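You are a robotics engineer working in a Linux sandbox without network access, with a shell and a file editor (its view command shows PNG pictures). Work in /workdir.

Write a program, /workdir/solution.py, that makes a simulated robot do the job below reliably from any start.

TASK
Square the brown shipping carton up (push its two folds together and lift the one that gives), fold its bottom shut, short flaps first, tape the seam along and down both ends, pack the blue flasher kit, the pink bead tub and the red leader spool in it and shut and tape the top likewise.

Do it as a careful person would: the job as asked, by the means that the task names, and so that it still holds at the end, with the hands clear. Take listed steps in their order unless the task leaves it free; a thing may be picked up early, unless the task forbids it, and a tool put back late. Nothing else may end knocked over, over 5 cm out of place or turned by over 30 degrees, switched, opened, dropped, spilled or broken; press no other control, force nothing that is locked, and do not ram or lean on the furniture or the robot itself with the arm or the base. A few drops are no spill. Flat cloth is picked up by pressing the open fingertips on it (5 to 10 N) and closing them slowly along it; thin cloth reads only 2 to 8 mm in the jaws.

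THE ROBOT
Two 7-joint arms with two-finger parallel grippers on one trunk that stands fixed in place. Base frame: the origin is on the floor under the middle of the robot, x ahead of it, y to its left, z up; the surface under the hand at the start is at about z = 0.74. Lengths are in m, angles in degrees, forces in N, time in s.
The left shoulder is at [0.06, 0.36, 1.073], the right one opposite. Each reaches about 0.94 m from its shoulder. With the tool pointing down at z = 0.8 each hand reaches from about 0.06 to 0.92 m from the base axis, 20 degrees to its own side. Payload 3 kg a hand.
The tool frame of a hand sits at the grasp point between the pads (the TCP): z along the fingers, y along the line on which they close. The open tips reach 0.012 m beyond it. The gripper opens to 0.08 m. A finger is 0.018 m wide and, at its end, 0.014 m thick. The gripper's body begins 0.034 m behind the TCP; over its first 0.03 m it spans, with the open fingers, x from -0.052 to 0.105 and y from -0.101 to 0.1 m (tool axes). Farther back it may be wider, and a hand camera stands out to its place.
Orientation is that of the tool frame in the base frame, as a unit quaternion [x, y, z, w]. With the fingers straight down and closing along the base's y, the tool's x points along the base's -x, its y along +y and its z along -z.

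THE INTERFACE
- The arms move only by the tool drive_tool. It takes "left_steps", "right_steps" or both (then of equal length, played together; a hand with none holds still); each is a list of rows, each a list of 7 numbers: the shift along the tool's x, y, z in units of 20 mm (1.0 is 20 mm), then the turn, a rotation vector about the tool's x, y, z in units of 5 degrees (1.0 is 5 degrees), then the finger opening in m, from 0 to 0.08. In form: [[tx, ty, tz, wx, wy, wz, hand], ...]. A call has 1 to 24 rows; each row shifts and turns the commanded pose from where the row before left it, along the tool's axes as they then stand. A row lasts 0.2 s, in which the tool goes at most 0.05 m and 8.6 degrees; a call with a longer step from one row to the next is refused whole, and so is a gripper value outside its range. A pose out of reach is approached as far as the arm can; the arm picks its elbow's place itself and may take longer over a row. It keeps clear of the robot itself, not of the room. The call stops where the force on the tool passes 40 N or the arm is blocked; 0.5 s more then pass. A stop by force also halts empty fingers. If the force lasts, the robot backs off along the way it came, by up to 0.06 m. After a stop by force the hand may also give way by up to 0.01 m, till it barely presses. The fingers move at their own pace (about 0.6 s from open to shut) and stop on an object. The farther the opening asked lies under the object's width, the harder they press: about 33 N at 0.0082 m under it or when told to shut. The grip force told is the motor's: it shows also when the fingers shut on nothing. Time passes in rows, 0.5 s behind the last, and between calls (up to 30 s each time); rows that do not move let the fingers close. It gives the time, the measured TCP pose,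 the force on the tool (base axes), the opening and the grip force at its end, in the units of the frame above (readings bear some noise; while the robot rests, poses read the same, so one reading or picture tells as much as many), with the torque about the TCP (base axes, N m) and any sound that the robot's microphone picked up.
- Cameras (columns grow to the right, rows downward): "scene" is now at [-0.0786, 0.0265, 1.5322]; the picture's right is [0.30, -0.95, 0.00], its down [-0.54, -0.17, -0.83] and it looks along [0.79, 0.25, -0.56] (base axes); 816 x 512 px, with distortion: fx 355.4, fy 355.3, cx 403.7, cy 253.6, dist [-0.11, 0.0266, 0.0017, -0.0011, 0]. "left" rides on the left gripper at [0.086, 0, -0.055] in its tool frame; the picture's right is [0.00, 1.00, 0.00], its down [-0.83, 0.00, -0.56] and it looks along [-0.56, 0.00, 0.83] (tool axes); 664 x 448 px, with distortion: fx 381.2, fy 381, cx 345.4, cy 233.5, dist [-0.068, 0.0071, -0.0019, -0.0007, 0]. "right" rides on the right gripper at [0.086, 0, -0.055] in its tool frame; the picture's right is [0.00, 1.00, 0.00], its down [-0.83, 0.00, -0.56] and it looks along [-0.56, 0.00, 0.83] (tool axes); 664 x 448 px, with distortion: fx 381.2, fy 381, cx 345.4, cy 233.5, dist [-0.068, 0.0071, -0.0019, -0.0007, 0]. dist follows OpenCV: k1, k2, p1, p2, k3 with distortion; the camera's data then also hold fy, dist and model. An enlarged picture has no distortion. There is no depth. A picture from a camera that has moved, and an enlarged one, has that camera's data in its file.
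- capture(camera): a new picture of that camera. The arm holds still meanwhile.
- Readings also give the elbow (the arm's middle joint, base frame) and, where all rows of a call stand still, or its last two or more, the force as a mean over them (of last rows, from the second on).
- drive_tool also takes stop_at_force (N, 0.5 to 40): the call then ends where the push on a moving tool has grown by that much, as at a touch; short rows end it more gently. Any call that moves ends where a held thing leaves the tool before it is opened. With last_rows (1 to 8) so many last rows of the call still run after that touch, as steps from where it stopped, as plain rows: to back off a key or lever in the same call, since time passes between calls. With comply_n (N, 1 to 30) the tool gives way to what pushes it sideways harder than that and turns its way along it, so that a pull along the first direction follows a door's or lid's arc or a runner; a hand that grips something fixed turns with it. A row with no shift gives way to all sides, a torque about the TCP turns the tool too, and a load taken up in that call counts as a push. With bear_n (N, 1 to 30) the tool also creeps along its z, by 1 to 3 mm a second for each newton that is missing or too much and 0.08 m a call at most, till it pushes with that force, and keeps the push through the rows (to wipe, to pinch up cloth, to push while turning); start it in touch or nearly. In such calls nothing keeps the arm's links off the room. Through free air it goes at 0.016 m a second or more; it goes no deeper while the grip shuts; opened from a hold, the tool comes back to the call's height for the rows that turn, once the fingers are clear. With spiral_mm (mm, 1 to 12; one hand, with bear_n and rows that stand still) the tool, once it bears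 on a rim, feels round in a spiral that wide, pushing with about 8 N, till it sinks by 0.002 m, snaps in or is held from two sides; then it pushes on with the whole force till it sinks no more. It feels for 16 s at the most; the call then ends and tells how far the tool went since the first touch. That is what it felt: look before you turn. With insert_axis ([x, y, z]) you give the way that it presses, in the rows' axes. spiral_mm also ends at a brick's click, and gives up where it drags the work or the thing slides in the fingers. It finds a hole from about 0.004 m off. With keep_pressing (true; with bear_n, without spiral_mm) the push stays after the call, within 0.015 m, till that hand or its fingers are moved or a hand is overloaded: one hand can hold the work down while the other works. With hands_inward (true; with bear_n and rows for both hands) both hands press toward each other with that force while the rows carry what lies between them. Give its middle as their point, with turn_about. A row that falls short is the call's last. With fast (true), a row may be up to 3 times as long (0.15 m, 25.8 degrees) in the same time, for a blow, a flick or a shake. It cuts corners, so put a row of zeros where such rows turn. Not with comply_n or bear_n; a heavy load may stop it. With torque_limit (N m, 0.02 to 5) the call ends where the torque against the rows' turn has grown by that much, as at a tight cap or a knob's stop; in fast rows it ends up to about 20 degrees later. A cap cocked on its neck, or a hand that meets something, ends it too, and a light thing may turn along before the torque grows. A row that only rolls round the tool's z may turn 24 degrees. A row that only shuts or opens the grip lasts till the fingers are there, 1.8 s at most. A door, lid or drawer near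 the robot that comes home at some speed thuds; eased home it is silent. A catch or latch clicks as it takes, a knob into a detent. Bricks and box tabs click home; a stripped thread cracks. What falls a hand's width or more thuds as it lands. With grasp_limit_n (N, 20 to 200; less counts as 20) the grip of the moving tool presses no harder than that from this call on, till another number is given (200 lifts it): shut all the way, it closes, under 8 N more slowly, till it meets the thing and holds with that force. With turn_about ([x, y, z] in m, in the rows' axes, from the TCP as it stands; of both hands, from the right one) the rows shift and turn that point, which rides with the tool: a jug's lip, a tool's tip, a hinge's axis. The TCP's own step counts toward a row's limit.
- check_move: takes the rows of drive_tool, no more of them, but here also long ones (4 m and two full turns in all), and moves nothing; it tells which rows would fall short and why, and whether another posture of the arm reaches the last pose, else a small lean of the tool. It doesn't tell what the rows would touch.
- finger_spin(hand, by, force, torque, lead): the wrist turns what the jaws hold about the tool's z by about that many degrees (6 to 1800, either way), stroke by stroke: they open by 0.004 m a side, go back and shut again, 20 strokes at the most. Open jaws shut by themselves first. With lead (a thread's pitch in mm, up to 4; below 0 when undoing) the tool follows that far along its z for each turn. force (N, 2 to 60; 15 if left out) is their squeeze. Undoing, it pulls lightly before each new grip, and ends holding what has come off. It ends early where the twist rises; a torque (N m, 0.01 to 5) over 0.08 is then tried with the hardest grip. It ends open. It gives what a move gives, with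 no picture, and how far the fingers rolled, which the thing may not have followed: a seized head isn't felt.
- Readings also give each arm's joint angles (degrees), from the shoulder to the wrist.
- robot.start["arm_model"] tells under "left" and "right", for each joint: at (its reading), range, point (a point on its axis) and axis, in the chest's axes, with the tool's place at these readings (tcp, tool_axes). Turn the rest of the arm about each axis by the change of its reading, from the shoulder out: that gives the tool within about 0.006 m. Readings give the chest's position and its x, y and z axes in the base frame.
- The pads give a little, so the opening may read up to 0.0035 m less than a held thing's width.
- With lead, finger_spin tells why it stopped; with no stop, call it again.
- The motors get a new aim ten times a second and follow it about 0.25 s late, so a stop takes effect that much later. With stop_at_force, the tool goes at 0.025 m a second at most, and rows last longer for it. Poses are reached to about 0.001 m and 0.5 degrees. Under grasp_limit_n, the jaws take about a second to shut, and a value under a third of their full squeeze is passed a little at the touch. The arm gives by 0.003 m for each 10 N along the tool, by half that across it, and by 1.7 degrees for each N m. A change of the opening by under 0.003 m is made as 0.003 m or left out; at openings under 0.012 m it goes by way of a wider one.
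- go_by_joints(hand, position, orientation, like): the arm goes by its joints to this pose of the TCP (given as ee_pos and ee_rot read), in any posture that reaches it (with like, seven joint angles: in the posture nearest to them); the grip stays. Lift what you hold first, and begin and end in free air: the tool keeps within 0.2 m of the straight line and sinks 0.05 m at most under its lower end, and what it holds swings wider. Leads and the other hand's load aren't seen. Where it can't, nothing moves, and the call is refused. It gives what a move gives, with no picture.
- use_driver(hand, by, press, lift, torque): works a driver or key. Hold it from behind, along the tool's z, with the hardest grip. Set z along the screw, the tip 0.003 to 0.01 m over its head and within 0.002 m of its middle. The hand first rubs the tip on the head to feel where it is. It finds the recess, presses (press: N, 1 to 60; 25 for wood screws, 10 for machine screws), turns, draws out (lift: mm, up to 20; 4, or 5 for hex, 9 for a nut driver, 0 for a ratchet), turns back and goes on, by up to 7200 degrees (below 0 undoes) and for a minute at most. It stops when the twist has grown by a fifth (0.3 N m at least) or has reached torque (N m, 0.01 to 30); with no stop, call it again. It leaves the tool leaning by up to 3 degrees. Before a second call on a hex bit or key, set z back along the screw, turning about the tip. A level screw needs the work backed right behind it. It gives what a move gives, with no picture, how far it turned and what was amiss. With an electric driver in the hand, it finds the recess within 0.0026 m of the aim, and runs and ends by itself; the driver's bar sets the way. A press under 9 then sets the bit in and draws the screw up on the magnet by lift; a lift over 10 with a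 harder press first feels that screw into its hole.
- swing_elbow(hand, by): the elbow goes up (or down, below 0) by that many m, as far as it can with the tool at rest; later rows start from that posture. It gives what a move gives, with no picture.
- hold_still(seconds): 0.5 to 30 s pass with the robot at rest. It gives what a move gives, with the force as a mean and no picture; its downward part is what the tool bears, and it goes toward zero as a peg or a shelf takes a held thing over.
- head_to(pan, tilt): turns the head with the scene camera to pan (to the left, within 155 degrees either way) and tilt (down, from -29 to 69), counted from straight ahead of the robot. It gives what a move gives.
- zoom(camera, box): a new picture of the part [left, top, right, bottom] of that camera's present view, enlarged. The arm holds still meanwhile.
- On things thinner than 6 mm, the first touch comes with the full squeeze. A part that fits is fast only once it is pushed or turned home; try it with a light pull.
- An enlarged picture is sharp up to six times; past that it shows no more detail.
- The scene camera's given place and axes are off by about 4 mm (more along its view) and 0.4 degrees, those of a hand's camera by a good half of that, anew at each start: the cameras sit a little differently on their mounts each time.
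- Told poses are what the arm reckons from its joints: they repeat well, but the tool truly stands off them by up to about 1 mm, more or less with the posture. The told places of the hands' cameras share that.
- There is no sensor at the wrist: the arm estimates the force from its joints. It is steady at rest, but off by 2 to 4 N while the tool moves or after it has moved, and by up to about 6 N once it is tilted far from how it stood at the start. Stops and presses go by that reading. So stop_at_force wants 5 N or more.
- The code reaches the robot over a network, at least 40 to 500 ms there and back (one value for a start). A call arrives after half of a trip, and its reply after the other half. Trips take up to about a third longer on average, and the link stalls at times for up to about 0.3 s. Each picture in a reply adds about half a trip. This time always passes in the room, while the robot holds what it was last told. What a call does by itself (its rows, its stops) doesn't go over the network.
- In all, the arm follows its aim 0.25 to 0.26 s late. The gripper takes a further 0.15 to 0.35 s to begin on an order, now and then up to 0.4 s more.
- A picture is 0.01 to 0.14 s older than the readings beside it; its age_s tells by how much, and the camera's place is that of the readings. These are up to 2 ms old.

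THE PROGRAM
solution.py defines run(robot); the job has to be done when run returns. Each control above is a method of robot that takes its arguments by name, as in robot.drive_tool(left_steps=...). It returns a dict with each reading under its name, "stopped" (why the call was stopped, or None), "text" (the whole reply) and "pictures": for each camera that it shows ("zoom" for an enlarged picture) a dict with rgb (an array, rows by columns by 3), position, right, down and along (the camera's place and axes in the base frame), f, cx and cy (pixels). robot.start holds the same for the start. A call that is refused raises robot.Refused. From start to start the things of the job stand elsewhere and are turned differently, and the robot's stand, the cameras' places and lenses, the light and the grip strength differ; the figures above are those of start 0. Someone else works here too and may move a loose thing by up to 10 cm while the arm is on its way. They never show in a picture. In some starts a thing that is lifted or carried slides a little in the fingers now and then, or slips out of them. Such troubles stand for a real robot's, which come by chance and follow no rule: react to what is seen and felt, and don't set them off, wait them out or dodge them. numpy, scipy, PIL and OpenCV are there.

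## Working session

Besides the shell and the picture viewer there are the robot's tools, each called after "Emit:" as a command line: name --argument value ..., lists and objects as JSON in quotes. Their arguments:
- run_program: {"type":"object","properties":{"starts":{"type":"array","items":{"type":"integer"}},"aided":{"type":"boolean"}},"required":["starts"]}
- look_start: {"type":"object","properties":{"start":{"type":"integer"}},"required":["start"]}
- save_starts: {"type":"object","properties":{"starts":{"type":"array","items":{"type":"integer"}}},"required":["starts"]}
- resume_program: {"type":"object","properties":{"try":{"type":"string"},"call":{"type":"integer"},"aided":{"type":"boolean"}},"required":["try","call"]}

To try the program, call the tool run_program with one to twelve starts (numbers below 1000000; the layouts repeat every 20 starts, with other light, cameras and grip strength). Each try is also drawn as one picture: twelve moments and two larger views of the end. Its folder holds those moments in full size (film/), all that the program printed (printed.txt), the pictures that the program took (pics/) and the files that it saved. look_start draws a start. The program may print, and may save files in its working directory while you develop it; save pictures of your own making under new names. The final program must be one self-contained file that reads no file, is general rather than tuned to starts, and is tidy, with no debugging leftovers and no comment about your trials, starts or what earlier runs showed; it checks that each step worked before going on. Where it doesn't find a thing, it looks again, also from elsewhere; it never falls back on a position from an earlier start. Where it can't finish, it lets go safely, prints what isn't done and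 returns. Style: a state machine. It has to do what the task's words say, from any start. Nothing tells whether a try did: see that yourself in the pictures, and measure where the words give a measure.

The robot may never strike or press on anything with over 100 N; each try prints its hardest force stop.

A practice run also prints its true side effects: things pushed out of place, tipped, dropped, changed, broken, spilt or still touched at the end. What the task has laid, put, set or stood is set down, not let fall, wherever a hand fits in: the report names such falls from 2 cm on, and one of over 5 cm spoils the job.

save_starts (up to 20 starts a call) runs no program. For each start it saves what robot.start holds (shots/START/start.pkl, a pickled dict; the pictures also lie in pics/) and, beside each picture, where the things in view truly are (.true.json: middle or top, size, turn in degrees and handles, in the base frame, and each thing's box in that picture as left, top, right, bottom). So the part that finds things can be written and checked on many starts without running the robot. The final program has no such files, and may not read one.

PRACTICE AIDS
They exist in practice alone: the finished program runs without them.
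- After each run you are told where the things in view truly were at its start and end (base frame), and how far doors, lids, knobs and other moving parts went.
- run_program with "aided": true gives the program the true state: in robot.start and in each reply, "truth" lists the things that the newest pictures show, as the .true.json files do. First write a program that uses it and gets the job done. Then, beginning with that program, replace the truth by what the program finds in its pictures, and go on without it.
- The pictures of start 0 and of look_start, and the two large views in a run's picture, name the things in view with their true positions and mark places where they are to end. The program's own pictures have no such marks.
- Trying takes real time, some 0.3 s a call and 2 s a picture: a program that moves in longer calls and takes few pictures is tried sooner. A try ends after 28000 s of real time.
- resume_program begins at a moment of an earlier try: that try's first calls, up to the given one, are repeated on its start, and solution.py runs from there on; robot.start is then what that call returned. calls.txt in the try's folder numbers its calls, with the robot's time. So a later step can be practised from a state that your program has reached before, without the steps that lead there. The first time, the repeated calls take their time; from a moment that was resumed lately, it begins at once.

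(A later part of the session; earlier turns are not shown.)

Emit:
run_program --starts '[17,4,18,1]' --aided true

```text
start 17: the program ran to its end; ended at 168 s after 103 calls; force stops 0; side effects: order box back is still touched; picture: runs/060_start17/film.png
truly, at the start (base frame, m): brown shipping carton middle [0.396, 0.057, 0.742], turned -85.0 degrees; blue flasher kit middle [0.603, 0.257, 0.755], turned 66.0 degrees; brown shipping carton inside top [0.351, 0.053, 0.818], turned -85.0 degrees; pink bead tub middle [0.501, 0.282, 0.757], turned -123.0 degrees; red leader spool middle [0.378, 0.29, 0.756], turned -84.0 degrees; brown shipping carton back top flap middle [0.498, -0.084, 0.751], turned to 0.0 degrees (shut 90.0, open 0.0); brown shipping carton front top flap middle [0.484, 0.065, 0.742], turned to 0.0 degrees (shut 90.0, open 0.0); brown shipping carton back wall middle [0.41, -0.093, 0.751], turned to 178.0 degrees (shut 90.0, open 0.0); brown shipping carton left top flap middle [0.477, 0.1, 0.748], turned to 0.0 degrees (shut 90.0, open 0.0); brown shipping carton left wall middle [0.393, 0.092, 0.748], turned to 2.0 degrees (shut 90.0, open 0.0); brown shipping carton back bottom flap middle [0.321, -0.101, 0.751], turned to 0.0 degrees (shut 90.0, open 0.0); carton leaflet middle [0.833, -0.017, 0.873], turned -74.0 degrees; red tape gun middle [0.491, -0.3, 0.769], turned 18.0 degrees; brown shipping carton front bottom flap middle [0.307, 0.048, 0.742], turned to 0.0 degrees (shut 90.0, open 0.0); brown shipping carton left bottom flap middle [0.308, 0.084, 0.748], turned to 0.0 degrees (shut 90.0, open 0.0)
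truly, at the end (base frame, m): brown shipping carton middle [0.445, -0.072, 0.742], turned -85.0 degrees; blue flasher kit middle [0.603, 0.257, 0.755], turned 66.0 degrees; brown shipping carton inside top [0.4, -0.076, 0.818], turned -85.0 degrees; pink bead tub middle [0.501, 0.282, 0.757], turned -123.0 degrees; red leader spool middle [0.378, 0.29, 0.756], turned -84.0 degrees; brown shipping carton right wall middle [0.458, -0.232, 0.799], turned to 48.9 degrees (shut 90.0, open 0.0); brown shipping carton back wall middle [0.453, -0.17, 0.859], turned to 131.1 degrees (shut 90.0, open 0.0); brown shipping carton right top flap middle [0.542, -0.225, 0.799], turned to -0.0 degrees (shut 90.0, open 0.0); brown shipping carton right bottom flap middle [0.373, -0.239, 0.799], turned to -0.0 degrees (shut 90.0, open 0.0); brown shipping carton back top flap middle [0.541, -0.163, 0.859], turned to 0.0 degrees (shut 90.0, open 0.0); brown shipping carton back bottom flap middle [0.364, -0.177, 0.859], turned to 0.0 degrees (shut 90.0, open 0.0); brown shipping carton front top flap middle [0.533, -0.065, 0.742], turned to 0.1 degrees (shut 90.0, open 0.0); brown shipping carton front bottom flap middle [0.356, -0.079, 0.742], turned to 0.1 degrees (shut 90.0, open 0.0); brown shipping carton left wall middle [0.439, -0.01, 0.801], turned to 48.9 degrees (shut 90.0, open 0.0); brown shipping carton left top flap middle [0.524, -0.003, 0.801], turned to 0.0 degrees (shut 90.0, open 0.0); brown shipping carton left bottom flap middle [0.355, -0.017, 0.801], turned to 0.0 degrees (shut 90.0, open 0.0)
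truly, parts that move: brown shipping carton back top flap turns from 90 (shut) to 0 (open) degrees: 0 at the start, 0 to 0 on the way, 0 at the end; brown shipping carton front top flap turns from 90 (shut) to 0 (open) degrees: 0 at the start, 0 to 0.2 on the way, 0.1 at the end; brown shipping carton back wall turns from 90 (shut) to 0 (open) degrees: 178 at the start, 45 to 178 on the way, 131.1 at the end; brown shipping carton left top flap turns from 90 (shut) to 0 (open) degrees: 0 at the start, 0 to 0 on the way, 0 at the end; brown shipping carton left wall turns from 90 (shut) to 0 (open) degrees: 2 at the start, 2 to 135 on the way, 48.9 at the end; brown shipping carton back bottom flap turns from 90 (shut) to 0 (open) degrees: 0 at the start, 0 to 0 on the way, 0 at the end; brown shipping carton front bottom flap turns from 90 (shut) to 0 (open) degrees: 0 at the start, 0 to 0.1 on the way, 0.1 at the end; brown shipping carton left bottom flap turns from 90 (shut) to 0 (open) degrees: 0 at the start, 0 to 0 on the way, 0 at the end
peak 130 rest 84.8
peak 135.2 rest 91.9
peak 46.70000000000002 rest 60.6
TROUBLE there is nothing to press on 102 [22.2, -25.8, -0.9, 134.4, 9.4, 67.7, -71.9] [-23.1, 0.3, 38.2, 153.7, -0.6, 26.3, 10.5] C[0.445, -0.072, 0.742] y-85 t0 lw=49

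start 4: the program ran to its end; ended at 181 s after 104 calls; force stops 0; side effects: order box back is still touched; picture: runs/060_start4/film.png
truly, at the start (base frame, m): brown shipping carton middle [0.562, -0.054, 0.742], turned -78.0 degrees; blue flasher kit middle [0.695, 0.237, 0.755], turned 104.0 degrees; brown shipping carton inside top [0.518, -0.064, 0.818], turned -78.0 degrees; pink bead tub middle [0.572, 0.16, 0.757], turned -53.0 degrees; red leader spool middle [0.474, 0.116, 0.756], turned -86.0 degrees; brown shipping carton back wall middle [0.594, -0.201, 0.751], turned to 178.0 degrees (shut 90.0, open 0.0); brown shipping carton back bottom flap middle [0.507, -0.22, 0.751], turned to 0.0 degrees (shut 90.0, open 0.0); brown shipping carton back top flap middle [0.681, -0.182, 0.751], turned to 0.0 degrees (shut 90.0, open 0.0); red tape gun middle [0.576, -0.41, 0.769], turned 23.0 degrees; brown shipping carton front bottom flap middle [0.475, -0.073, 0.742], turned to 0.0 degrees (shut 90.0, open 0.0); brown shipping carton left wall middle [0.554, -0.02, 0.748], turned to 2.0 degrees (shut 90.0, open 0.0); brown shipping carton left bottom flap middle [0.471, -0.038, 0.748], turned to 0.0 degrees (shut 90.0, open 0.0); brown shipping carton front top flap middle [0.649, -0.035, 0.742], turned to 0.0 degrees (shut 90.0, open 0.0); brown shipping carton left top flap middle [0.637, -0.002, 0.748], turned to 0.0 degrees (shut 90.0, open 0.0); carton leaflet middle [0.884, -0.062, 0.873], turned -87.0 degrees
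truly, at the end (base frame, m): brown shipping carton middle [0.506, -0.152, 0.742], turned -81.0 degrees; blue flasher kit middle [0.695, 0.237, 0.755], turned 104.0 degrees; brown shipping carton inside top [0.462, -0.16, 0.819], turned -81.0 degrees; pink bead tub middle [0.572, 0.16, 0.757], turned -53.0 degrees; red leader spool middle [0.474, 0.116, 0.756], turned -86.0 degrees; brown shipping carton right wall middle [0.532, -0.311, 0.799], turned to 48.6 degrees (shut 90.0, open 0.0); brown shipping carton back wall middle [0.522, -0.25, 0.858], turned to 131.4 degrees (shut 90.0, open 0.0); brown shipping carton right bottom flap middle [0.448, -0.325, 0.798], turned to -0.0 degrees (shut 90.0, open 0.0); brown shipping carton right top flap middle [0.616, -0.297, 0.798], turned to -0.0 degrees (shut 90.0, open 0.0); brown shipping carton back bottom flap middle [0.434, -0.264, 0.858], turned to 0.0 degrees (shut 90.0, open 0.0); brown shipping carton back top flap middle [0.609, -0.236, 0.858], turned to 0.0 degrees (shut 90.0, open 0.0); brown shipping carton front bottom flap middle [0.418, -0.166, 0.742], turned to 0.0 degrees (shut 90.0, open 0.0); brown shipping carton front top flap middle [0.593, -0.138, 0.742], turned to 0.1 degrees (shut 90.0, open 0.0); brown shipping carton left wall middle [0.496, -0.091, 0.802], turned to 48.6 degrees (shut 90.0, open 0.0); brown shipping carton left bottom flap middle [0.412, -0.105, 0.802], turned to 0.3 degrees (shut 90.0, open 0.0); brown shipping carton left top flap middle [0.58, -0.077, 0.802], turned to 0.0 degrees (shut 90.0, open 0.0)
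truly, parts that move: brown shipping carton back wall turns from 90 (shut) to 0 (open) degrees: 178 at the start, 45 to 178 on the way, 131.4 at the end; brown shipping carton back bottom flap turns from 90 (shut) to 0 (open) degrees: 0 at the start, 0 to 0 on the way, 0 at the end; brown shipping carton back top flap turns from 90 (shut) to 0 (open) degrees: 0 at the start, 0 to 0 on the way, 0 at the end; brown shipping carton front bottom flap turns from 90 (shut) to 0 (open) degrees: 0 at the start, 0 to 0.1 on the way, 0 at the end; brown shipping carton left wall turns from 90 (shut) to 0 (open) degrees: 2 at the start, 2 to 135 on the way, 48.6 at the end; brown shipping carton left bottom flap turns from 90 (shut) to 0 (open) degrees: 0 at the start, 0 to 0.4 on the way, 0.3 at the end; brown shipping carton front top flap turns from 90 (shut) to 0 (open) degrees: 0 at the start, 0 to 0.1 on the way, 0.1 at the end; brown shipping carton left top flap turns from 90 (shut) to 0 (open) degrees: 0 at the start, 0 to 0 on the way, 0 at the end
peak 130 rest 85.0
peak 135.0 rest 91.9
peak 46.900000000000006 rest 60.6
TROUBLE there is nothing to press on 103 [36.4, -17.2, -6.0, 127.0, 7.7, 65.2, -62.3] [-15.7, 9.0, 18.4, 142.0, -5.1, 30.0, -1.8] C[0.506, -0.152, 0.742] y-81 t0 lw=49

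start 18: the program ran to its end; ended at 172 s after 102 calls; force stops 0; side effects: order box back is still touched; picture: runs/060_start18/film.png
truly, at the start (base frame, m): brown shipping carton middle [0.574, -0.055, 0.742], turned -93.0 degrees; blue flasher kit middle [0.713, 0.132, 0.755], turned -114.0 degrees; brown shipping carton inside top [0.529, -0.053, 0.818], turned -93.0 degrees; pink bead tub middle [0.615, 0.137, 0.757], turned -87.0 degrees; red leader spool middle [0.495, 0.177, 0.756], turned -108.0 degrees; brown shipping carton back bottom flap middle [0.477, -0.2, 0.751], turned to 0.0 degrees (shut 90.0, open 0.0); brown shipping carton back wall middle [0.566, -0.205, 0.751], turned to 178.0 degrees (shut 90.0, open 0.0); brown shipping carton back top flap middle [0.654, -0.21, 0.751], turned to 0.0 degrees (shut 90.0, open 0.0); brown shipping carton front bottom flap middle [0.485, -0.051, 0.742], turned to 0.0 degrees (shut 90.0, open 0.0); brown shipping carton left bottom flap middle [0.491, -0.016, 0.748], turned to 0.0 degrees (shut 90.0, open 0.0); brown shipping carton left wall middle [0.576, -0.02, 0.748], turned to 2.0 degrees (shut 90.0, open 0.0); red tape gun middle [0.584, -0.41, 0.769], turned 2.0 degrees; brown shipping carton front top flap middle [0.662, -0.06, 0.742], turned to 0.0 degrees (shut 90.0, open 0.0); brown shipping carton left top flap middle [0.66, -0.025, 0.748], turned to 0.0 degrees (shut 90.0, open 0.0)
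truly, at the end (base frame, m): brown shipping carton middle [0.556, -0.182, 0.742], turned -90.0 degrees; blue flasher kit middle [0.713, 0.132, 0.755], turned -114.0 degrees; brown shipping carton inside top [0.511, -0.182, 0.818], turned -90.0 degrees; pink bead tub middle [0.615, 0.137, 0.757], turned -87.0 degrees; red leader spool middle [0.495, 0.177, 0.756], turned -108.0 degrees; brown shipping carton right wall middle [0.556, -0.343, 0.799], turned to 48.8 degrees (shut 90.0, open 0.0); brown shipping carton back wall middle [0.556, -0.281, 0.858], turned to 131.2 degrees (shut 90.0, open 0.0); brown shipping carton right bottom flap middle [0.471, -0.343, 0.799], turned to -0.0 degrees (shut 90.0, open 0.0); brown shipping carton right top flap middle [0.64, -0.343, 0.799], turned to -0.0 degrees (shut 90.0, open 0.0); brown shipping carton back bottom flap middle [0.467, -0.281, 0.858], turned to 0.0 degrees (shut 90.0, open 0.0); brown shipping carton back top flap middle [0.644, -0.281, 0.858], turned to 0.0 degrees (shut 90.0, open 0.0); brown shipping carton front bottom flap middle [0.467, -0.182, 0.743], turned to 1.2 degrees (shut 90.0, open 0.0); brown shipping carton front top flap middle [0.644, -0.182, 0.742], turned to 0.3 degrees (shut 90.0, open 0.0); brown shipping carton left wall middle [0.556, -0.12, 0.801], turned to 48.8 degrees (shut 90.0, open 0.0); brown shipping carton left bottom flap middle [0.471, -0.12, 0.801], turned to 0.0 degrees (shut 90.0, open 0.0); brown shipping carton left top flap middle [0.641, -0.12, 0.801], turned to 0.0 degrees (shut 90.0, open 0.0)
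truly, parts that move: brown shipping carton back bottom flap turns from 90 (shut) to 0 (open) degrees: 0 at the start, 0 to 0 on the way, 0 at the end; brown shipping carton back wall turns from 90 (shut) to 0 (open) degrees: 178 at the start, 45 to 178 on the way, 131.2 at the end; brown shipping carton back top flap turns from 90 (shut) to 0 (open) degrees: 0 at the start, 0 to 0 on the way, 0 at the end; brown shipping carton front bottom flap turns from 90 (shut) to 0 (open) degrees: 0 at the start, 0 to 1.3 on the way, 1.2 at the end; brown shipping carton left bottom flap turns from 90 (shut) to 0 (open) degrees: 0 at the start, 0 to 0 on the way, 0 at the end; brown shipping carton left wall turns from 90 (shut) to 0 (open) degrees: 2 at the start, 2 to 135 on the way, 48.8 at the end; brown shipping carton front top flap turns from 90 (shut) to 0 (open) degrees: 0 at the start, 0 to 0.3 on the way, 0.3 at the end; brown shipping carton left top flap turns from 90 (shut) to 0 (open) degrees: 0 at the start, 0 to 0 on the way, 0 at the end
peak 130 rest 85.9
peak 134.1 rest 91.9
peak 47.80000000000001 rest 60.6
TROUBLE there is nothing to press on 101 [33.4, -11.7, -8.9, 121.1, 7.9, 66.5, -68.3] [-9.8, 11.1, 8.9, 138.5, -3.4, 30.7, 1.8] C[0.556, -0.182, 0.742] y-90 t0 lw=49

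start 1: the program ran to its end; ended at 195 s after 104 calls; force stops 0; side effects: order box back is still touched; picture: runs/060_start1/film.png
truly, at the start (base frame, m): blue flasher kit middle [0.636, 0.156, 0.755], turned -96.0 degrees; brown shipping carton inside top [0.401, -0.044, 0.818], turned -98.0 degrees; pink bead tub middle [0.511, 0.186, 0.757], turned -106.0 degrees; red leader spool middle [0.403, 0.175, 0.756], turned -90.0 degrees; brown shipping carton back top flap middle [0.512, -0.211, 0.751], turned to 0.0 degrees (shut 90.0, open 0.0); brown shipping carton back wall middle [0.424, -0.199, 0.751], turned to 178.0 degrees (shut 90.0, open 0.0); brown shipping carton front top flap middle [0.533, -0.063, 0.742], turned to 0.0 degrees (shut 90.0, open 0.0); brown shipping carton left top flap middle [0.534, -0.027, 0.748], turned to 0.0 degrees (shut 90.0, open 0.0); brown shipping carton left wall middle [0.45, -0.015, 0.748], turned to 2.0 degrees (shut 90.0, open 0.0); brown shipping carton back bottom flap middle [0.336, -0.186, 0.751], turned to 0.0 degrees (shut 90.0, open 0.0); brown shipping carton front bottom flap middle [0.357, -0.038, 0.742], turned to 0.0 degrees (shut 90.0, open 0.0); brown shipping carton left bottom flap middle [0.366, -0.003, 0.748], turned to 0.0 degrees (shut 90.0, open 0.0); red tape gun middle [0.54, -0.391, 0.769], turned 10.0 degrees; carton leaflet middle [0.861, -0.101, 0.873], turned -100.0 degrees; mug middle [0.92, 0.4, 0.787], turned 130.0 degrees
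truly, at the end (base frame, m): brown shipping carton middle [0.462, -0.134, 0.742], turned -97.0 degrees; blue flasher kit middle [0.636, 0.156, 0.755], turned -96.0 degrees; brown shipping carton inside top [0.418, -0.129, 0.818], turned -97.0 degrees; pink bead tub middle [0.511, 0.186, 0.757], turned -106.0 degrees; red leader spool middle [0.403, 0.175, 0.756], turned -90.0 degrees; brown shipping carton right wall middle [0.444, -0.295, 0.798], turned to 48.3 degrees (shut 90.0, open 0.0); brown shipping carton back wall middle [0.451, -0.233, 0.858], turned to 131.7 degrees (shut 90.0, open 0.0); brown shipping carton right top flap middle [0.528, -0.304, 0.798], turned to -0.0 degrees (shut 90.0, open 0.0); brown shipping carton right bottom flap middle [0.359, -0.285, 0.798], turned to -0.0 degrees (shut 90.0, open 0.0); brown shipping carton back top flap middle [0.539, -0.243, 0.858], turned to 0.0 degrees (shut 90.0, open 0.0); brown shipping carton back bottom flap middle [0.363, -0.223, 0.858], turned to 0.0 degrees (shut 90.0, open 0.0); brown shipping carton front top flap middle [0.55, -0.145, 0.742], turned to 0.0 degrees (shut 90.0, open 0.0); brown shipping carton front bottom flap middle [0.374, -0.124, 0.742], turned to 0.1 degrees (shut 90.0, open 0.0); brown shipping carton left wall middle [0.469, -0.073, 0.801], turned to 48.3 degrees (shut 90.0, open 0.0); brown shipping carton left top flap middle [0.554, -0.083, 0.801], turned to 0.0 degrees (shut 90.0, open 0.0); brown shipping carton left bottom flap middle [0.385, -0.063, 0.801], turned to 0.0 degrees (shut 90.0, open 0.0)
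truly, parts that move: brown shipping carton back top flap turns from 90 (shut) to 0 (open) degrees: 0 at the start, 0 to 0 on the way, 0 at the end; brown shipping carton back wall turns from 90 (shut) to 0 (open) degrees: 178 at the start, 45.3 to 178 on the way, 131.7 at the end; brown shipping carton front top flap turns from 90 (shut) to 0 (open) degrees: 0 at the start, 0 to 0 on the way, 0 at the end; brown shipping carton left top flap turns from 90 (shut) to 0 (open) degrees: 0 at the start, 0 to 0 on the way, 0 at the end; brown shipping carton left wall turns from 90 (shut) to 0 (open) degrees: 2 at the start, 2 to 134.7 on the way, 48.3 at the end; brown shipping carton back bottom flap turns from 90 (shut) to 0 (open) degrees: 0 at the start, 0 to 0 on the way, 0 at the end; brown shipping carton front bottom flap turns from 90 (shut) to 0 (open) degrees: 0 at the start, 0 to 0.1 on the way, 0.1 at the end; brown shipping carton left bottom flap turns from 90 (shut) to 0 (open) degrees: 0 at the start, 0 to 0 on the way, 0 at the end
peak 130 rest 85.5
peak 134.5 rest 91.5
peak 47.0 rest 60.3
TROUBLE there is nothing to press on 103 [37.4, -19.9, -6.4, 129.4, 7.0, 65.3, -61.5] [-35.8, -5.0, 43.9, 159.1, 7.7, 24.7, 7.0] C[0.462, -0.134, 0.742] y-97 t0 lw=48
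```

```bash
cd /workdir; for d in $(ls runs | tail -4); do echo == $d; grep -v "look\|hover\|^--" runs/$d/log.txt | tail -n +3 | cut -c1-130 | sed 's/E0\.[0-9]*,-0\.[0-9]*//; s/, 0.74[0-9]\]/]/'; done
```

```text
== 060_start1
[33] pressed 0.0036: L[-2.  3.  8.] R[-0. -0.  1.]  C[0.446, -0.051] y-98 t0
[34] dragged: L[-1.  5.  6.] R[-0. -0. -0.]  C[0.457, -0.165] y-96 t0
[48] squeezed: L[-1. 26.  5.] R[ -1. -27.  -2.]  C[0.458, -0.164] y-96 t0
[49] a8: L[ 1. 27.  4.] R[ -2. -26.   2.]  C[0.458, -0.164] y-96 t0 lw=10
[50] a34: L[ 0.  7. -1.] R[-2. -7.  2.]  C[0.457, -0.165] y-96 t0 lw=36
[51] a60: L[-1.  4. -1.] R[ 0. -3. -0.]  C[0.456, -0.168] y-96 t1 lw=64
[52] a84: L[1. 3. 1.] R[-1. -4. -0.]  C[0.456, -0.17, 0.75] y-96 t3 lw=90
[56] pressed 0.0092: L[1. 0. 0.] R[-6. -3. 18.]  C[0.456, -0.169] y-96 t0 lw=86
[57] left gone: L[-2. -1.  2.] R[-2. -2. 17.]  C[0.456, -0.169] y-96 t0 lw=87
[58] peak: L[-1. -1.  2.] R[-1. -2.  1.]  C[0.456, -0.165] y-96 t0 lw=132
[59] held: L[-1. -1.  1.] R[-1. -1.  1.]  C[0.456, -0.165] y-96 t0 lw=132
[61] free: L[-1.  2.  1.] R[-1. -0. -1.]  C[0.456, -0.163] y-96 t0 lw=86
peak 130 rest 85.5
[71] pressed 0.0074: L[0. 2. 0.] R[-5. -1. 15.]  C[0.456, -0.163] y-96 t0 lw=86
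[72] peak: L[-1.  1.  1.] R[-0. -0.  1.]  C[0.456, -0.164] y-96 t0 lw=135
[73] held: L[-1.  1.  0.] R[-0. -0.  1.]  C[0.456, -0.164] y-96 t0 lw=135
[75] free: L[0. 1. 1.] R[-0. -0. -1.]  C[0.456, -0.164] y-96 t0 lw=92
peak 134.5 rest 91.5
[87] pressed 0.0083: L[-0.  1.  1.] R[-4.  1. 18.]  C[0.456, -0.164] y-96 t0 lw=92
[88] peak: L[-0.  2.  2.] R[0. 0. 1.]  C[0.457, -0.161] y-96 t0 lw=46
[89] held: L[-1.  2.  2.] R[1. 0. 0.]  C[0.457, -0.161] y-96 t0 lw=46
[91] free: L[-1.  0.  0.] R[-0. -0. -0.]  C[0.457, -0.161] y-96 t0 lw=60
peak 47.0 rest 60.3
TROUBLE there is nothing to press on 103 [37.4, -19.9, -6.4, 129.4, 7.0, 65.3, -61.5] [-35.8, -5.0, 43.9, 159.1, 7.7, 24.7, 7.0] C
== 060_start17
[33] pressed 0.0030: L[-1.  2.  9.] R[ 0. -1.  0.]  C[0.396, 0.057] y-85 t0
[34] dragged: L[-0.  3.  7.] R[ 1. -1.  1.]  C[0.447, -0.099] y-85 t0
[48] squeezed: L[-3. 23.  6.] R[  2. -24.   1.]  C[0.448, -0.1] y-85 t0
[49] a8: L[-3. 23.  6.] R[  4. -22.   1.]  C[0.448, -0.1] y-85 t0 lw=9
[50] a34: L[ 0.  4. -2.] R[ 2. -6.  2.]  C[0.447, -0.1] y-85 t0 lw=35
[51] a60: L[-0.  2.  0.] R[ 2. -6.  0.]  C[0.447, -0.101] y-85 t1 lw=63
[52] a84: L[-1.  2. -1.] R[-1. -4.  1.]  C[0.447, -0.101] y-85 t3 lw=88
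[56] pressed 0.0074: L[-1.  3. -0.] R[-6. -2. 21.]  C[0.447, -0.102] y-85 t0 lw=85
[57] left gone: L[-1. -0. -1.] R[-3. -4. 20.]  C[0.448, -0.102] y-85 t0 lw=85
[58] peak: L[-1. -0. -1.] R[ 1. -1.  4.]  C[0.447, -0.102] y-85 t0 lw=132
[59] held: L[-1. -0. -1.] R[ 0. -1.  4.]  C[0.447, -0.102] y-85 t0 lw=132
[61] free: L[-0.  0.  0.] R[ 1. -1. -0.]  C[0.447, -0.098] y-85 t0 lw=85
peak 130 rest 84.8
[72] pressed 0.0063: L[ 0.  1. -0.] R[-7. -3. 19.]  C[0.447, -0.098] y-85 t0 lw=84
[73] peak: L[ 2.  2. -0.] R[-2. -4.  8.]  C[0.447, -0.099] y-85 t0 lw=135
[74] held: L[ 2.  2. -0.] R[-1. -3.  6.]  C[0.448, -0.099] y-85 t0 lw=135
[76] free: L[-1. -1. -1.] R[ 2. -2.  1.]  C[0.448, -0.1] y-85 t0 lw=92
peak 135.2 rest 91.9
[86] pressed 0.0083: L[-0. -1. -0.] R[-0. -1. 14.]  C[0.448, -0.1] y-85 t0 lw=92
[87] peak: L[ 1. -1. -0.] R[ 0. -1.  2.]  C[0.447, -0.097] y-85 t0 lw=46
[88] held: L[ 1. -1. -0.] R[-0. -1.  2.]  C[0.447, -0.097] y-85 t0 lw=46
[90] free: L[2. 1. 1.] R[ 2. -2. -0.]  C[0.447, -0.097] y-85 t0 lw=61
peak 46.70000000000002 rest 60.6
TROUBLE there is nothing to press on 102 [22.2, -25.8, -0.9, 134.4, 9.4, 67.7, -71.9] [-23.1, 0.3, 38.2, 153.7, -0.6, 26.3, 10.5] 
== 060_start18
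[32] pressed 0.0016: L[-3.  3.  9.] R[ 1. -0. -0.]  C[0.574, -0.056] y-93 t0
[33] dragged: L[-1.  4.  8.] R[ 0. -0. -0.]  C[0.554, -0.207] y-90 t0
[47] squeezed: L[-2. 20.  3.] R[  2. -19.   0.]  C[0.556, -0.209] y-90 t0 lw=3
[48] a8: L[-2. 20.  3.] R[  2. -19.   2.]  C[0.556, -0.209] y-90 t0 lw=10
[49] a34: L[-0.  4. -2.] R[ 1. -5.  0.]  C[0.554, -0.209] y-90 t0 lw=35
[50] a60: L[ 1.  2. -4.] R[-0. -3.  0.]  C[0.554, -0.211] y-90 t2 lw=64
[51] a84: L[-1.  1. -1.] R[-0. -2.  1.]  C[0.554, -0.211] y-90 t3 lw=89
[55] pressed 0.0092: L[ 1. -2. -2.] R[-6. -2. 19.]  C[0.554, -0.211] y-90 t0 lw=86
[56] left gone: L[0. 1. 0.] R[-3. -2. 19.]  C[0.555, -0.211] y-90 t0 lw=86
[57] peak: L[0. 1. 0.] R[ 0. -1.  4.]  C[0.555, -0.211] y-90 t0 lw=132
[58] held: L[0. 1. 0.] R[ 0. -1.  3.]  C[0.555, -0.211] y-90 t0 lw=132
[60] free: L[-1.  0.  2.] R[-0. -1.  0.]  C[0.554, -0.208] y-90 t0 lw=86
peak 130 rest 85.9
[71] pressed 0.0091: L[0. 2. 1.] R[-6. -1. 17.]  C[0.555, -0.208] y-90 t0 lw=86
[72] peak: L[1. 1. 0.] R[ 0. -0.  2.]  C[0.555, -0.209] y-90 t0 lw=135
[73] held: L[1. 1. 0.] R[-0. -0.  1.]  C[0.555, -0.209] y-90 t0 lw=135
[75] free: L[ 0. -0. -0.] R[-1. -1.  1.]  C[0.554, -0.21] y-90 t0 lw=92
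peak 134.1 rest 91.9
[85] pressed 0.0075: L[ 0. -0.  1.] R[-5. -0. 16.]  C[0.555, -0.21] y-90 t0 lw=92
[86] peak: L[-1. -1. -0.] R[ 1.  0. -0.]  C[0.555, -0.208] y-90 t0 lw=47
[87] held: L[-1. -1. -0.] R[ 1.  0. -0.]  C[0.555, -0.208] y-90 t0 lw=47
[89] free: L[-0. -0. -1.] R[ 1. -1. -0.]  C[0.555, -0.208] y-90 t0 lw=61
peak 47.80000000000001 rest 60.6
TROUBLE there is nothing to press on 101 [33.4, -11.7, -8.9, 121.1, 7.9, 66.5, -68.3] [-9.8, 11.1, 8.9, 138.5, -3.4, 30.7, 1.8] C[
== 060_start4
[33] pressed 0.0035: L[-3.  1.  5.] R[ 1.  0. -0.]  C[0.562, -0.054] y-78 t0
[34] dragged: L[-1.  2.  6.] R[ 1.  0. -1.]  C[0.509, -0.181] y-81 t0
[48] squeezed: L[-5. 24.  1.] R[  6. -23.  -2.]  C[0.511, -0.183] y-81 t0
[49] a8: L[-5. 24.  1.] R[  4. -22.   2.]  C[0.511, -0.183] y-81 t0 lw=10
[50] a34: L[-3.  8. -3.] R[ 4. -9.  1.]  C[0.51, -0.184] y-81 t0 lw=35
[51] a60: L[-2.  3. -2.] R[ 0. -2.  2.]  C[0.511, -0.185] y-81 t2 lw=64
[52] a84: L[-2.  2. -3.] R[ 1. -4. -0.]  C[0.511, -0.186, 0.75] y-81 t4 lw=90
[56] pressed 0.0080: L[-1.  0. -1.] R[-5. -5. 18.]  C[0.511, -0.186] y-81 t0 lw=86
[57] left gone: L[-1. -1. -1.] R[-4. -6. 18.]  C[0.511, -0.186] y-81 t0 lw=86
[58] peak: L[-3. -0. -1.] R[ 0. -2.  2.]  C[0.511, -0.183] y-81 t0 lw=132
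[59] held: L[-3. -0. -1.] R[ 1. -2.  2.]  C[0.511, -0.183] y-81 t0 lw=132
[61] free: L[-1.  0. -1.] R[ 1. -1.  0.]  C[0.51, -0.18] y-81 t0 lw=85
peak 130 rest 85.0
[72] pressed 0.0074: L[-2. -0. -2.] R[-3. -4. 17.]  C[0.511, -0.18] y-81 t0 lw=85
[73] peak: L[-1.  1. -0.] R[ 1. -2.  5.]  C[0.511, -0.182] y-81 t0 lw=135
[74] held: L[-1.  1. -0.] R[ 1. -2.  5.]  C[0.511, -0.182] y-81 t0 lw=135
[76] free: L[-0. -2. -1.] R[ 2. -0. -2.]  C[0.511, -0.182] y-81 t0 lw=92
peak 135.0 rest 91.9
[87] pressed 0.0087: L[-2. -2. -1.] R[-4.  0. 18.]  C[0.511, -0.182] y-81 t0 lw=93
[88] peak: L[-2. -2. -1.] R[-1. -1.  2.]  C[0.511, -0.177] y-81 t0 lw=46
[89] held: L[-2. -2. -1.] R[-1. -0.  1.]  C[0.511, -0.177] y-81 t0 lw=46
[91] free: L[-1. -0. -1.] R[ 1. -0.  1.]  C[0.511, -0.177] y-81 t0 lw=61
peak 46.900000000000006 rest 60.6
TROUBLE there is nothing to press on 103 [36.4, -17.2, -6.0, 127.0, 7.7, 65.2, -62.3] [-15.7, 9.0, 18.4, 142.0, -5.1, 30.0, -1.8] 
```

```bash
cd /workdir; ls; ls src; cat mk.sh; wc -l src/*.py; cat src/a_motion.py
```

```text
dev
mk.sh
pics
runs
shots
solution.py
src
start0
a_motion.py
c_skills.py
x_dev.py
#!/bin/bash
cd /workdir; cat src/a_motion.py src/c_skills.py src/x_dev.py > solution.py; echo "def job(arms):
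    $1" >> solution.py; python3 -c "import ast;ast.parse(open('solution.py').read())"
  221 src/a_motion.py
  414 src/c_skills.py
  185 src/x_dev.py
  820 total
"""Erect a shipping carton, tape its bottom, pack three things in it and tape its top."""
import math
from dataclasses import dataclass, replace

import cv2
import numpy as np
from scipy.spatial.transform import Rotation as Rot

X, Y, Z = np.eye(3)
HANDS = ("left", "right")
SIDE = {"left": 1, "right": -1}
SHOULDER = {"left": np.array([0.06, 0.36, 0.0]), "right": np.array([0.06, -0.36, 0.0])}
DOWN = np.diag([-1.0, 1.0, -1.0])
TABLE = 0.74

# The carton: half sizes to the middle of the board, and to its outside.
HALF_L, HALF_W, BOARD = 0.1117, 0.0767, 0.0035
INNER_L, INNER_W = 0.11, 0.075
OUT_L, OUT_W = HALF_L + BOARD / 2, HALF_W + BOARD / 2
WALL, FLAP = 0.101, 0.075
HINGE = {"bottom": 0.1775, "top": 0.1048}  # height of the upper long flaps' creases, by the side that is up
SHORT_DROP = 0.004                         # the short flaps' creases lie this much lower

# The tape gun, in its own frame (x to the nose, z along the roller).
GUN_HEIGHT = 0.029
GUN_GRIP = np.array([-0.04, -0.0175, 0.0])
GUN_ROLLER = np.array([0.1415, -0.0505, 0.0])
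ROLLER_RADIUS = 0.012
TAPE_DOWN = 0.06                           # how far the tape goes down each end


class Trouble(Exception):
    """A step did not go as planned."""


# ---------------------------------------------------------------- geometry

def sin(deg):
    return math.sin(math.radians(deg))


def cos(deg):
    return math.cos(math.radians(deg))


def unit(v):
    return np.asarray(v, float) / np.linalg.norm(v)


def rot(axis, deg):
    return Rot.from_rotvec(unit(axis) * deg, degrees=True).as_matrix()


def heading(deg):
    return np.array([cos(deg), sin(deg), 0.0])


def azimuth(v):
    return math.degrees(math.atan2(v[1], v[0]))


def wrap(deg, period=360):
    return (deg + period / 2) % period - period / 2


def spot(x, y):
    return np.array([x, y, TABLE])


def tool(z, x):
    """Tool axes with the fingers along z and the camera as nearly toward x as can be."""
    z = unit(z)
    y = unit(np.cross(z, x))
    return np.column_stack([np.cross(y, z), y, z])


def leaning(toward, deg):
    """Straight down, tipped by deg toward a level direction."""
    return -Z * cos(deg) + toward * sin(deg)


def tip_on(R, point, normal, opening=0.0):
    """TCP at which the fingertips just touch a plane, their middle over the given point of it."""
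    reach = 0.009 * abs(R[:, 0] @ normal) + (opening / 2 + 0.014) * abs(R[:, 1] @ normal)
    return point + normal * reach - 0.012 * R[:, 2]


def lean_and_roll(hand, p, R):
    """A tool pose as lean from the vertical and roll, the roll within the wrist's range."""
    axis = np.cross(-Z, R[:, 2])
    size = np.linalg.norm(axis)
    lean = axis * (math.degrees(math.atan2(size, -R[2, 2])) / size if size > 1e-9 else 0)
    roll = azimuth(Rot.from_rotvec(-lean, degrees=True).as_matrix() @ R @ -X)
    middle = azimuth(p - 0.2 * R[:, 2] - SHOULDER[hand]) - 45 * SIDE[hand]
    return np.array([lean[0], lean[1], middle + wrap(roll - middle)])


def from_lean_and_roll(a):
    return Rot.from_rotvec([a[0], a[1], 0], degrees=True).as_matrix() @ rot(Z, a[2]) @ DOWN


@dataclass
class Place:
    """Where a thing is: a point on the table and a level direction u; w is square to u, away from the robot."""
    at: np.ndarray
    u: np.ndarray
    skew: float = 90.0

    @property
    def w(self):
        return np.cross(self.u, Z)

    def __call__(self, u=0.0, w=0.0, z=0.0):
        return self.at + u * self.u + w * self.w + z * Z

    def toward(self, end, share):
        """That share of the way to another place."""
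        return Place(self.at + (end.at - self.at) * share, rot(Z, wrap(azimuth(end.u) - azimuth(self.u)) * share) @ self.u)


# ---------------------------------------------------------------- arms

class Arms:
    """Moves the hands through waypoints (position, axes[, opening]) and keeps the latest readings."""

    def __init__(self, robot):
        self.robot = robot
        self.reading = robot.start
        self.sounds = []
        if "left_ee_pos" not in self.reading:
            self.call("hold_still", seconds=0.5)
        self.opening = {h: 0.0 if self.reading[h + "_grip_force"] > 5 else min(0.08, self.width(h)) for h in HANDS}
        self.resync()

    def call(self, name, **arguments):
        reply = getattr(self.robot, name)(**arguments)
        if "left_ee_pos" in reply:
            self.reading = reply
        for line in reply["text"].split("\n"):
            if line.startswith("heard:"):
                self.sounds += [s.strip() for s in line[6:].split(",")]
        return reply

    def pose(self, hand):
        return np.array(self.reading[hand + "_ee_pos"], float), Rot.from_quat(self.reading[hand + "_ee_rot"]).as_matrix()

    def force(self, hand):
        return np.array(self.reading[hand + "_force"], float)

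    def torque(self, hand):
        return np.array(self.reading[hand + "_torque"], float)

    def width(self, hand):
        return float(self.reading[hand + "_gripper_width"])

    def resync(self):
        self.aim = {h: self.pose(h) for h in HANDS}

    def wait(self, seconds):
        self.call("hold_still", seconds=seconds)

    def plan(self, paths, step, turn):
        """Rows for the hands, which pass their k-th waypoints together."""
        ends = {h: self.aim[h] for h in paths}
        rows = {h: [] for h in paths}
        for k in range(max(map(len, paths.values()))):
            legs, count = {}, 1
            for h, path in paths.items():
                p1, R1, *opening = path[min(k, len(path) - 1)]
                p0, R0 = ends[h]
                a0, a1 = lean_and_roll(h, p0, R0), lean_and_roll(h, p1, R1)
                way = Rot.from_matrix([from_lean_and_roll(a) for a in np.linspace(a0, a1, 9)])
                sweep = 8 * math.degrees((way[:-1].inv() * way[1:]).magnitude().max())
                count = max(count, math.ceil(np.linalg.norm(p1 - p0) / step), math.ceil(sweep / turn))
                legs[h], ends[h] = (p1 - p0, a0, a1), (p1, R1)
                self.opening[h] = opening[0] if opening else self.opening[h]
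            for h, (shift, a0, a1) in legs.items():
                axes = [from_lean_and_roll(a) for a in np.linspace(a0, a1, count + 1)]
                for R, S in zip(axes, axes[1:]):
                    row = [*(R.T @ shift / count / 0.02), *(Rot.from_matrix(R.T @ S).as_rotvec(degrees=True) / 5), self.opening[h]]
                    rows[h].append([float(v) for v in row])
        return rows, ends

    def go(self, left=None, right=None, step=0.04, turn=8.0, **options):
        """Drive along the paths. Tells whether a touch that was asked for ended it; any other stop is trouble."""
        paths = {h: p if isinstance(p, list) else [p] for h, p in (("left", left), ("right", right)) if p is not None}
        rows, ends = self.plan(paths, step, turn)
        for k in range(0, max(map(len, rows.values())), 24):
            reply = self.call("drive_tool", **{h + "_steps": r[k:k + 24] for h, r in rows.items()}, **options)
            if reply["stopped"] or "out of reach" in reply["text"]:
                self.resync()
                if "as was asked" in (reply["stopped"] or ""):
                    return True
                raise Trouble(reply["stopped"] or "a pose is out of reach")
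        self.aim.update(ends)
        return False

    def move(self, hand, path, **options):
        return self.go(**{hand: path}, **options)

    def both(self, pose, values, **options):
        """Both hands along pose(side, value), side being 1 for the left hand and -1 for the right."""
        return self.go(**{h: [pose(SIDE[h], v) for v in values] for h in HANDS}, **options)

    def shifted(self, hand, by):
        return self.aim[hand][0] + by, self.aim[hand][1]

    def grip(self, hand, opening, **options):
        self.move(hand, (*self.aim[hand], opening), **options)

    def go_by_joints(self, hand, p, R):
        """Go to a pose in free air and arrive with the elbow up."""
        bearing = -SIDE[hand] * azimuth(p - SHOULDER[hand])
        like = [bearing, -15, 0, 125, 0, 70, bearing + SIDE[hand] * lean_and_roll(hand, p, R)[2]]
        reply = self.call("go_by_joints", hand=hand, position=p.tolist(), orientation=Rot.from_matrix(R).as_quat().tolist(),
                          like=[float(v) for v in like])
        self.resync()
        if reply["stopped"]:
            raise Trouble(reply["stopped"])
```

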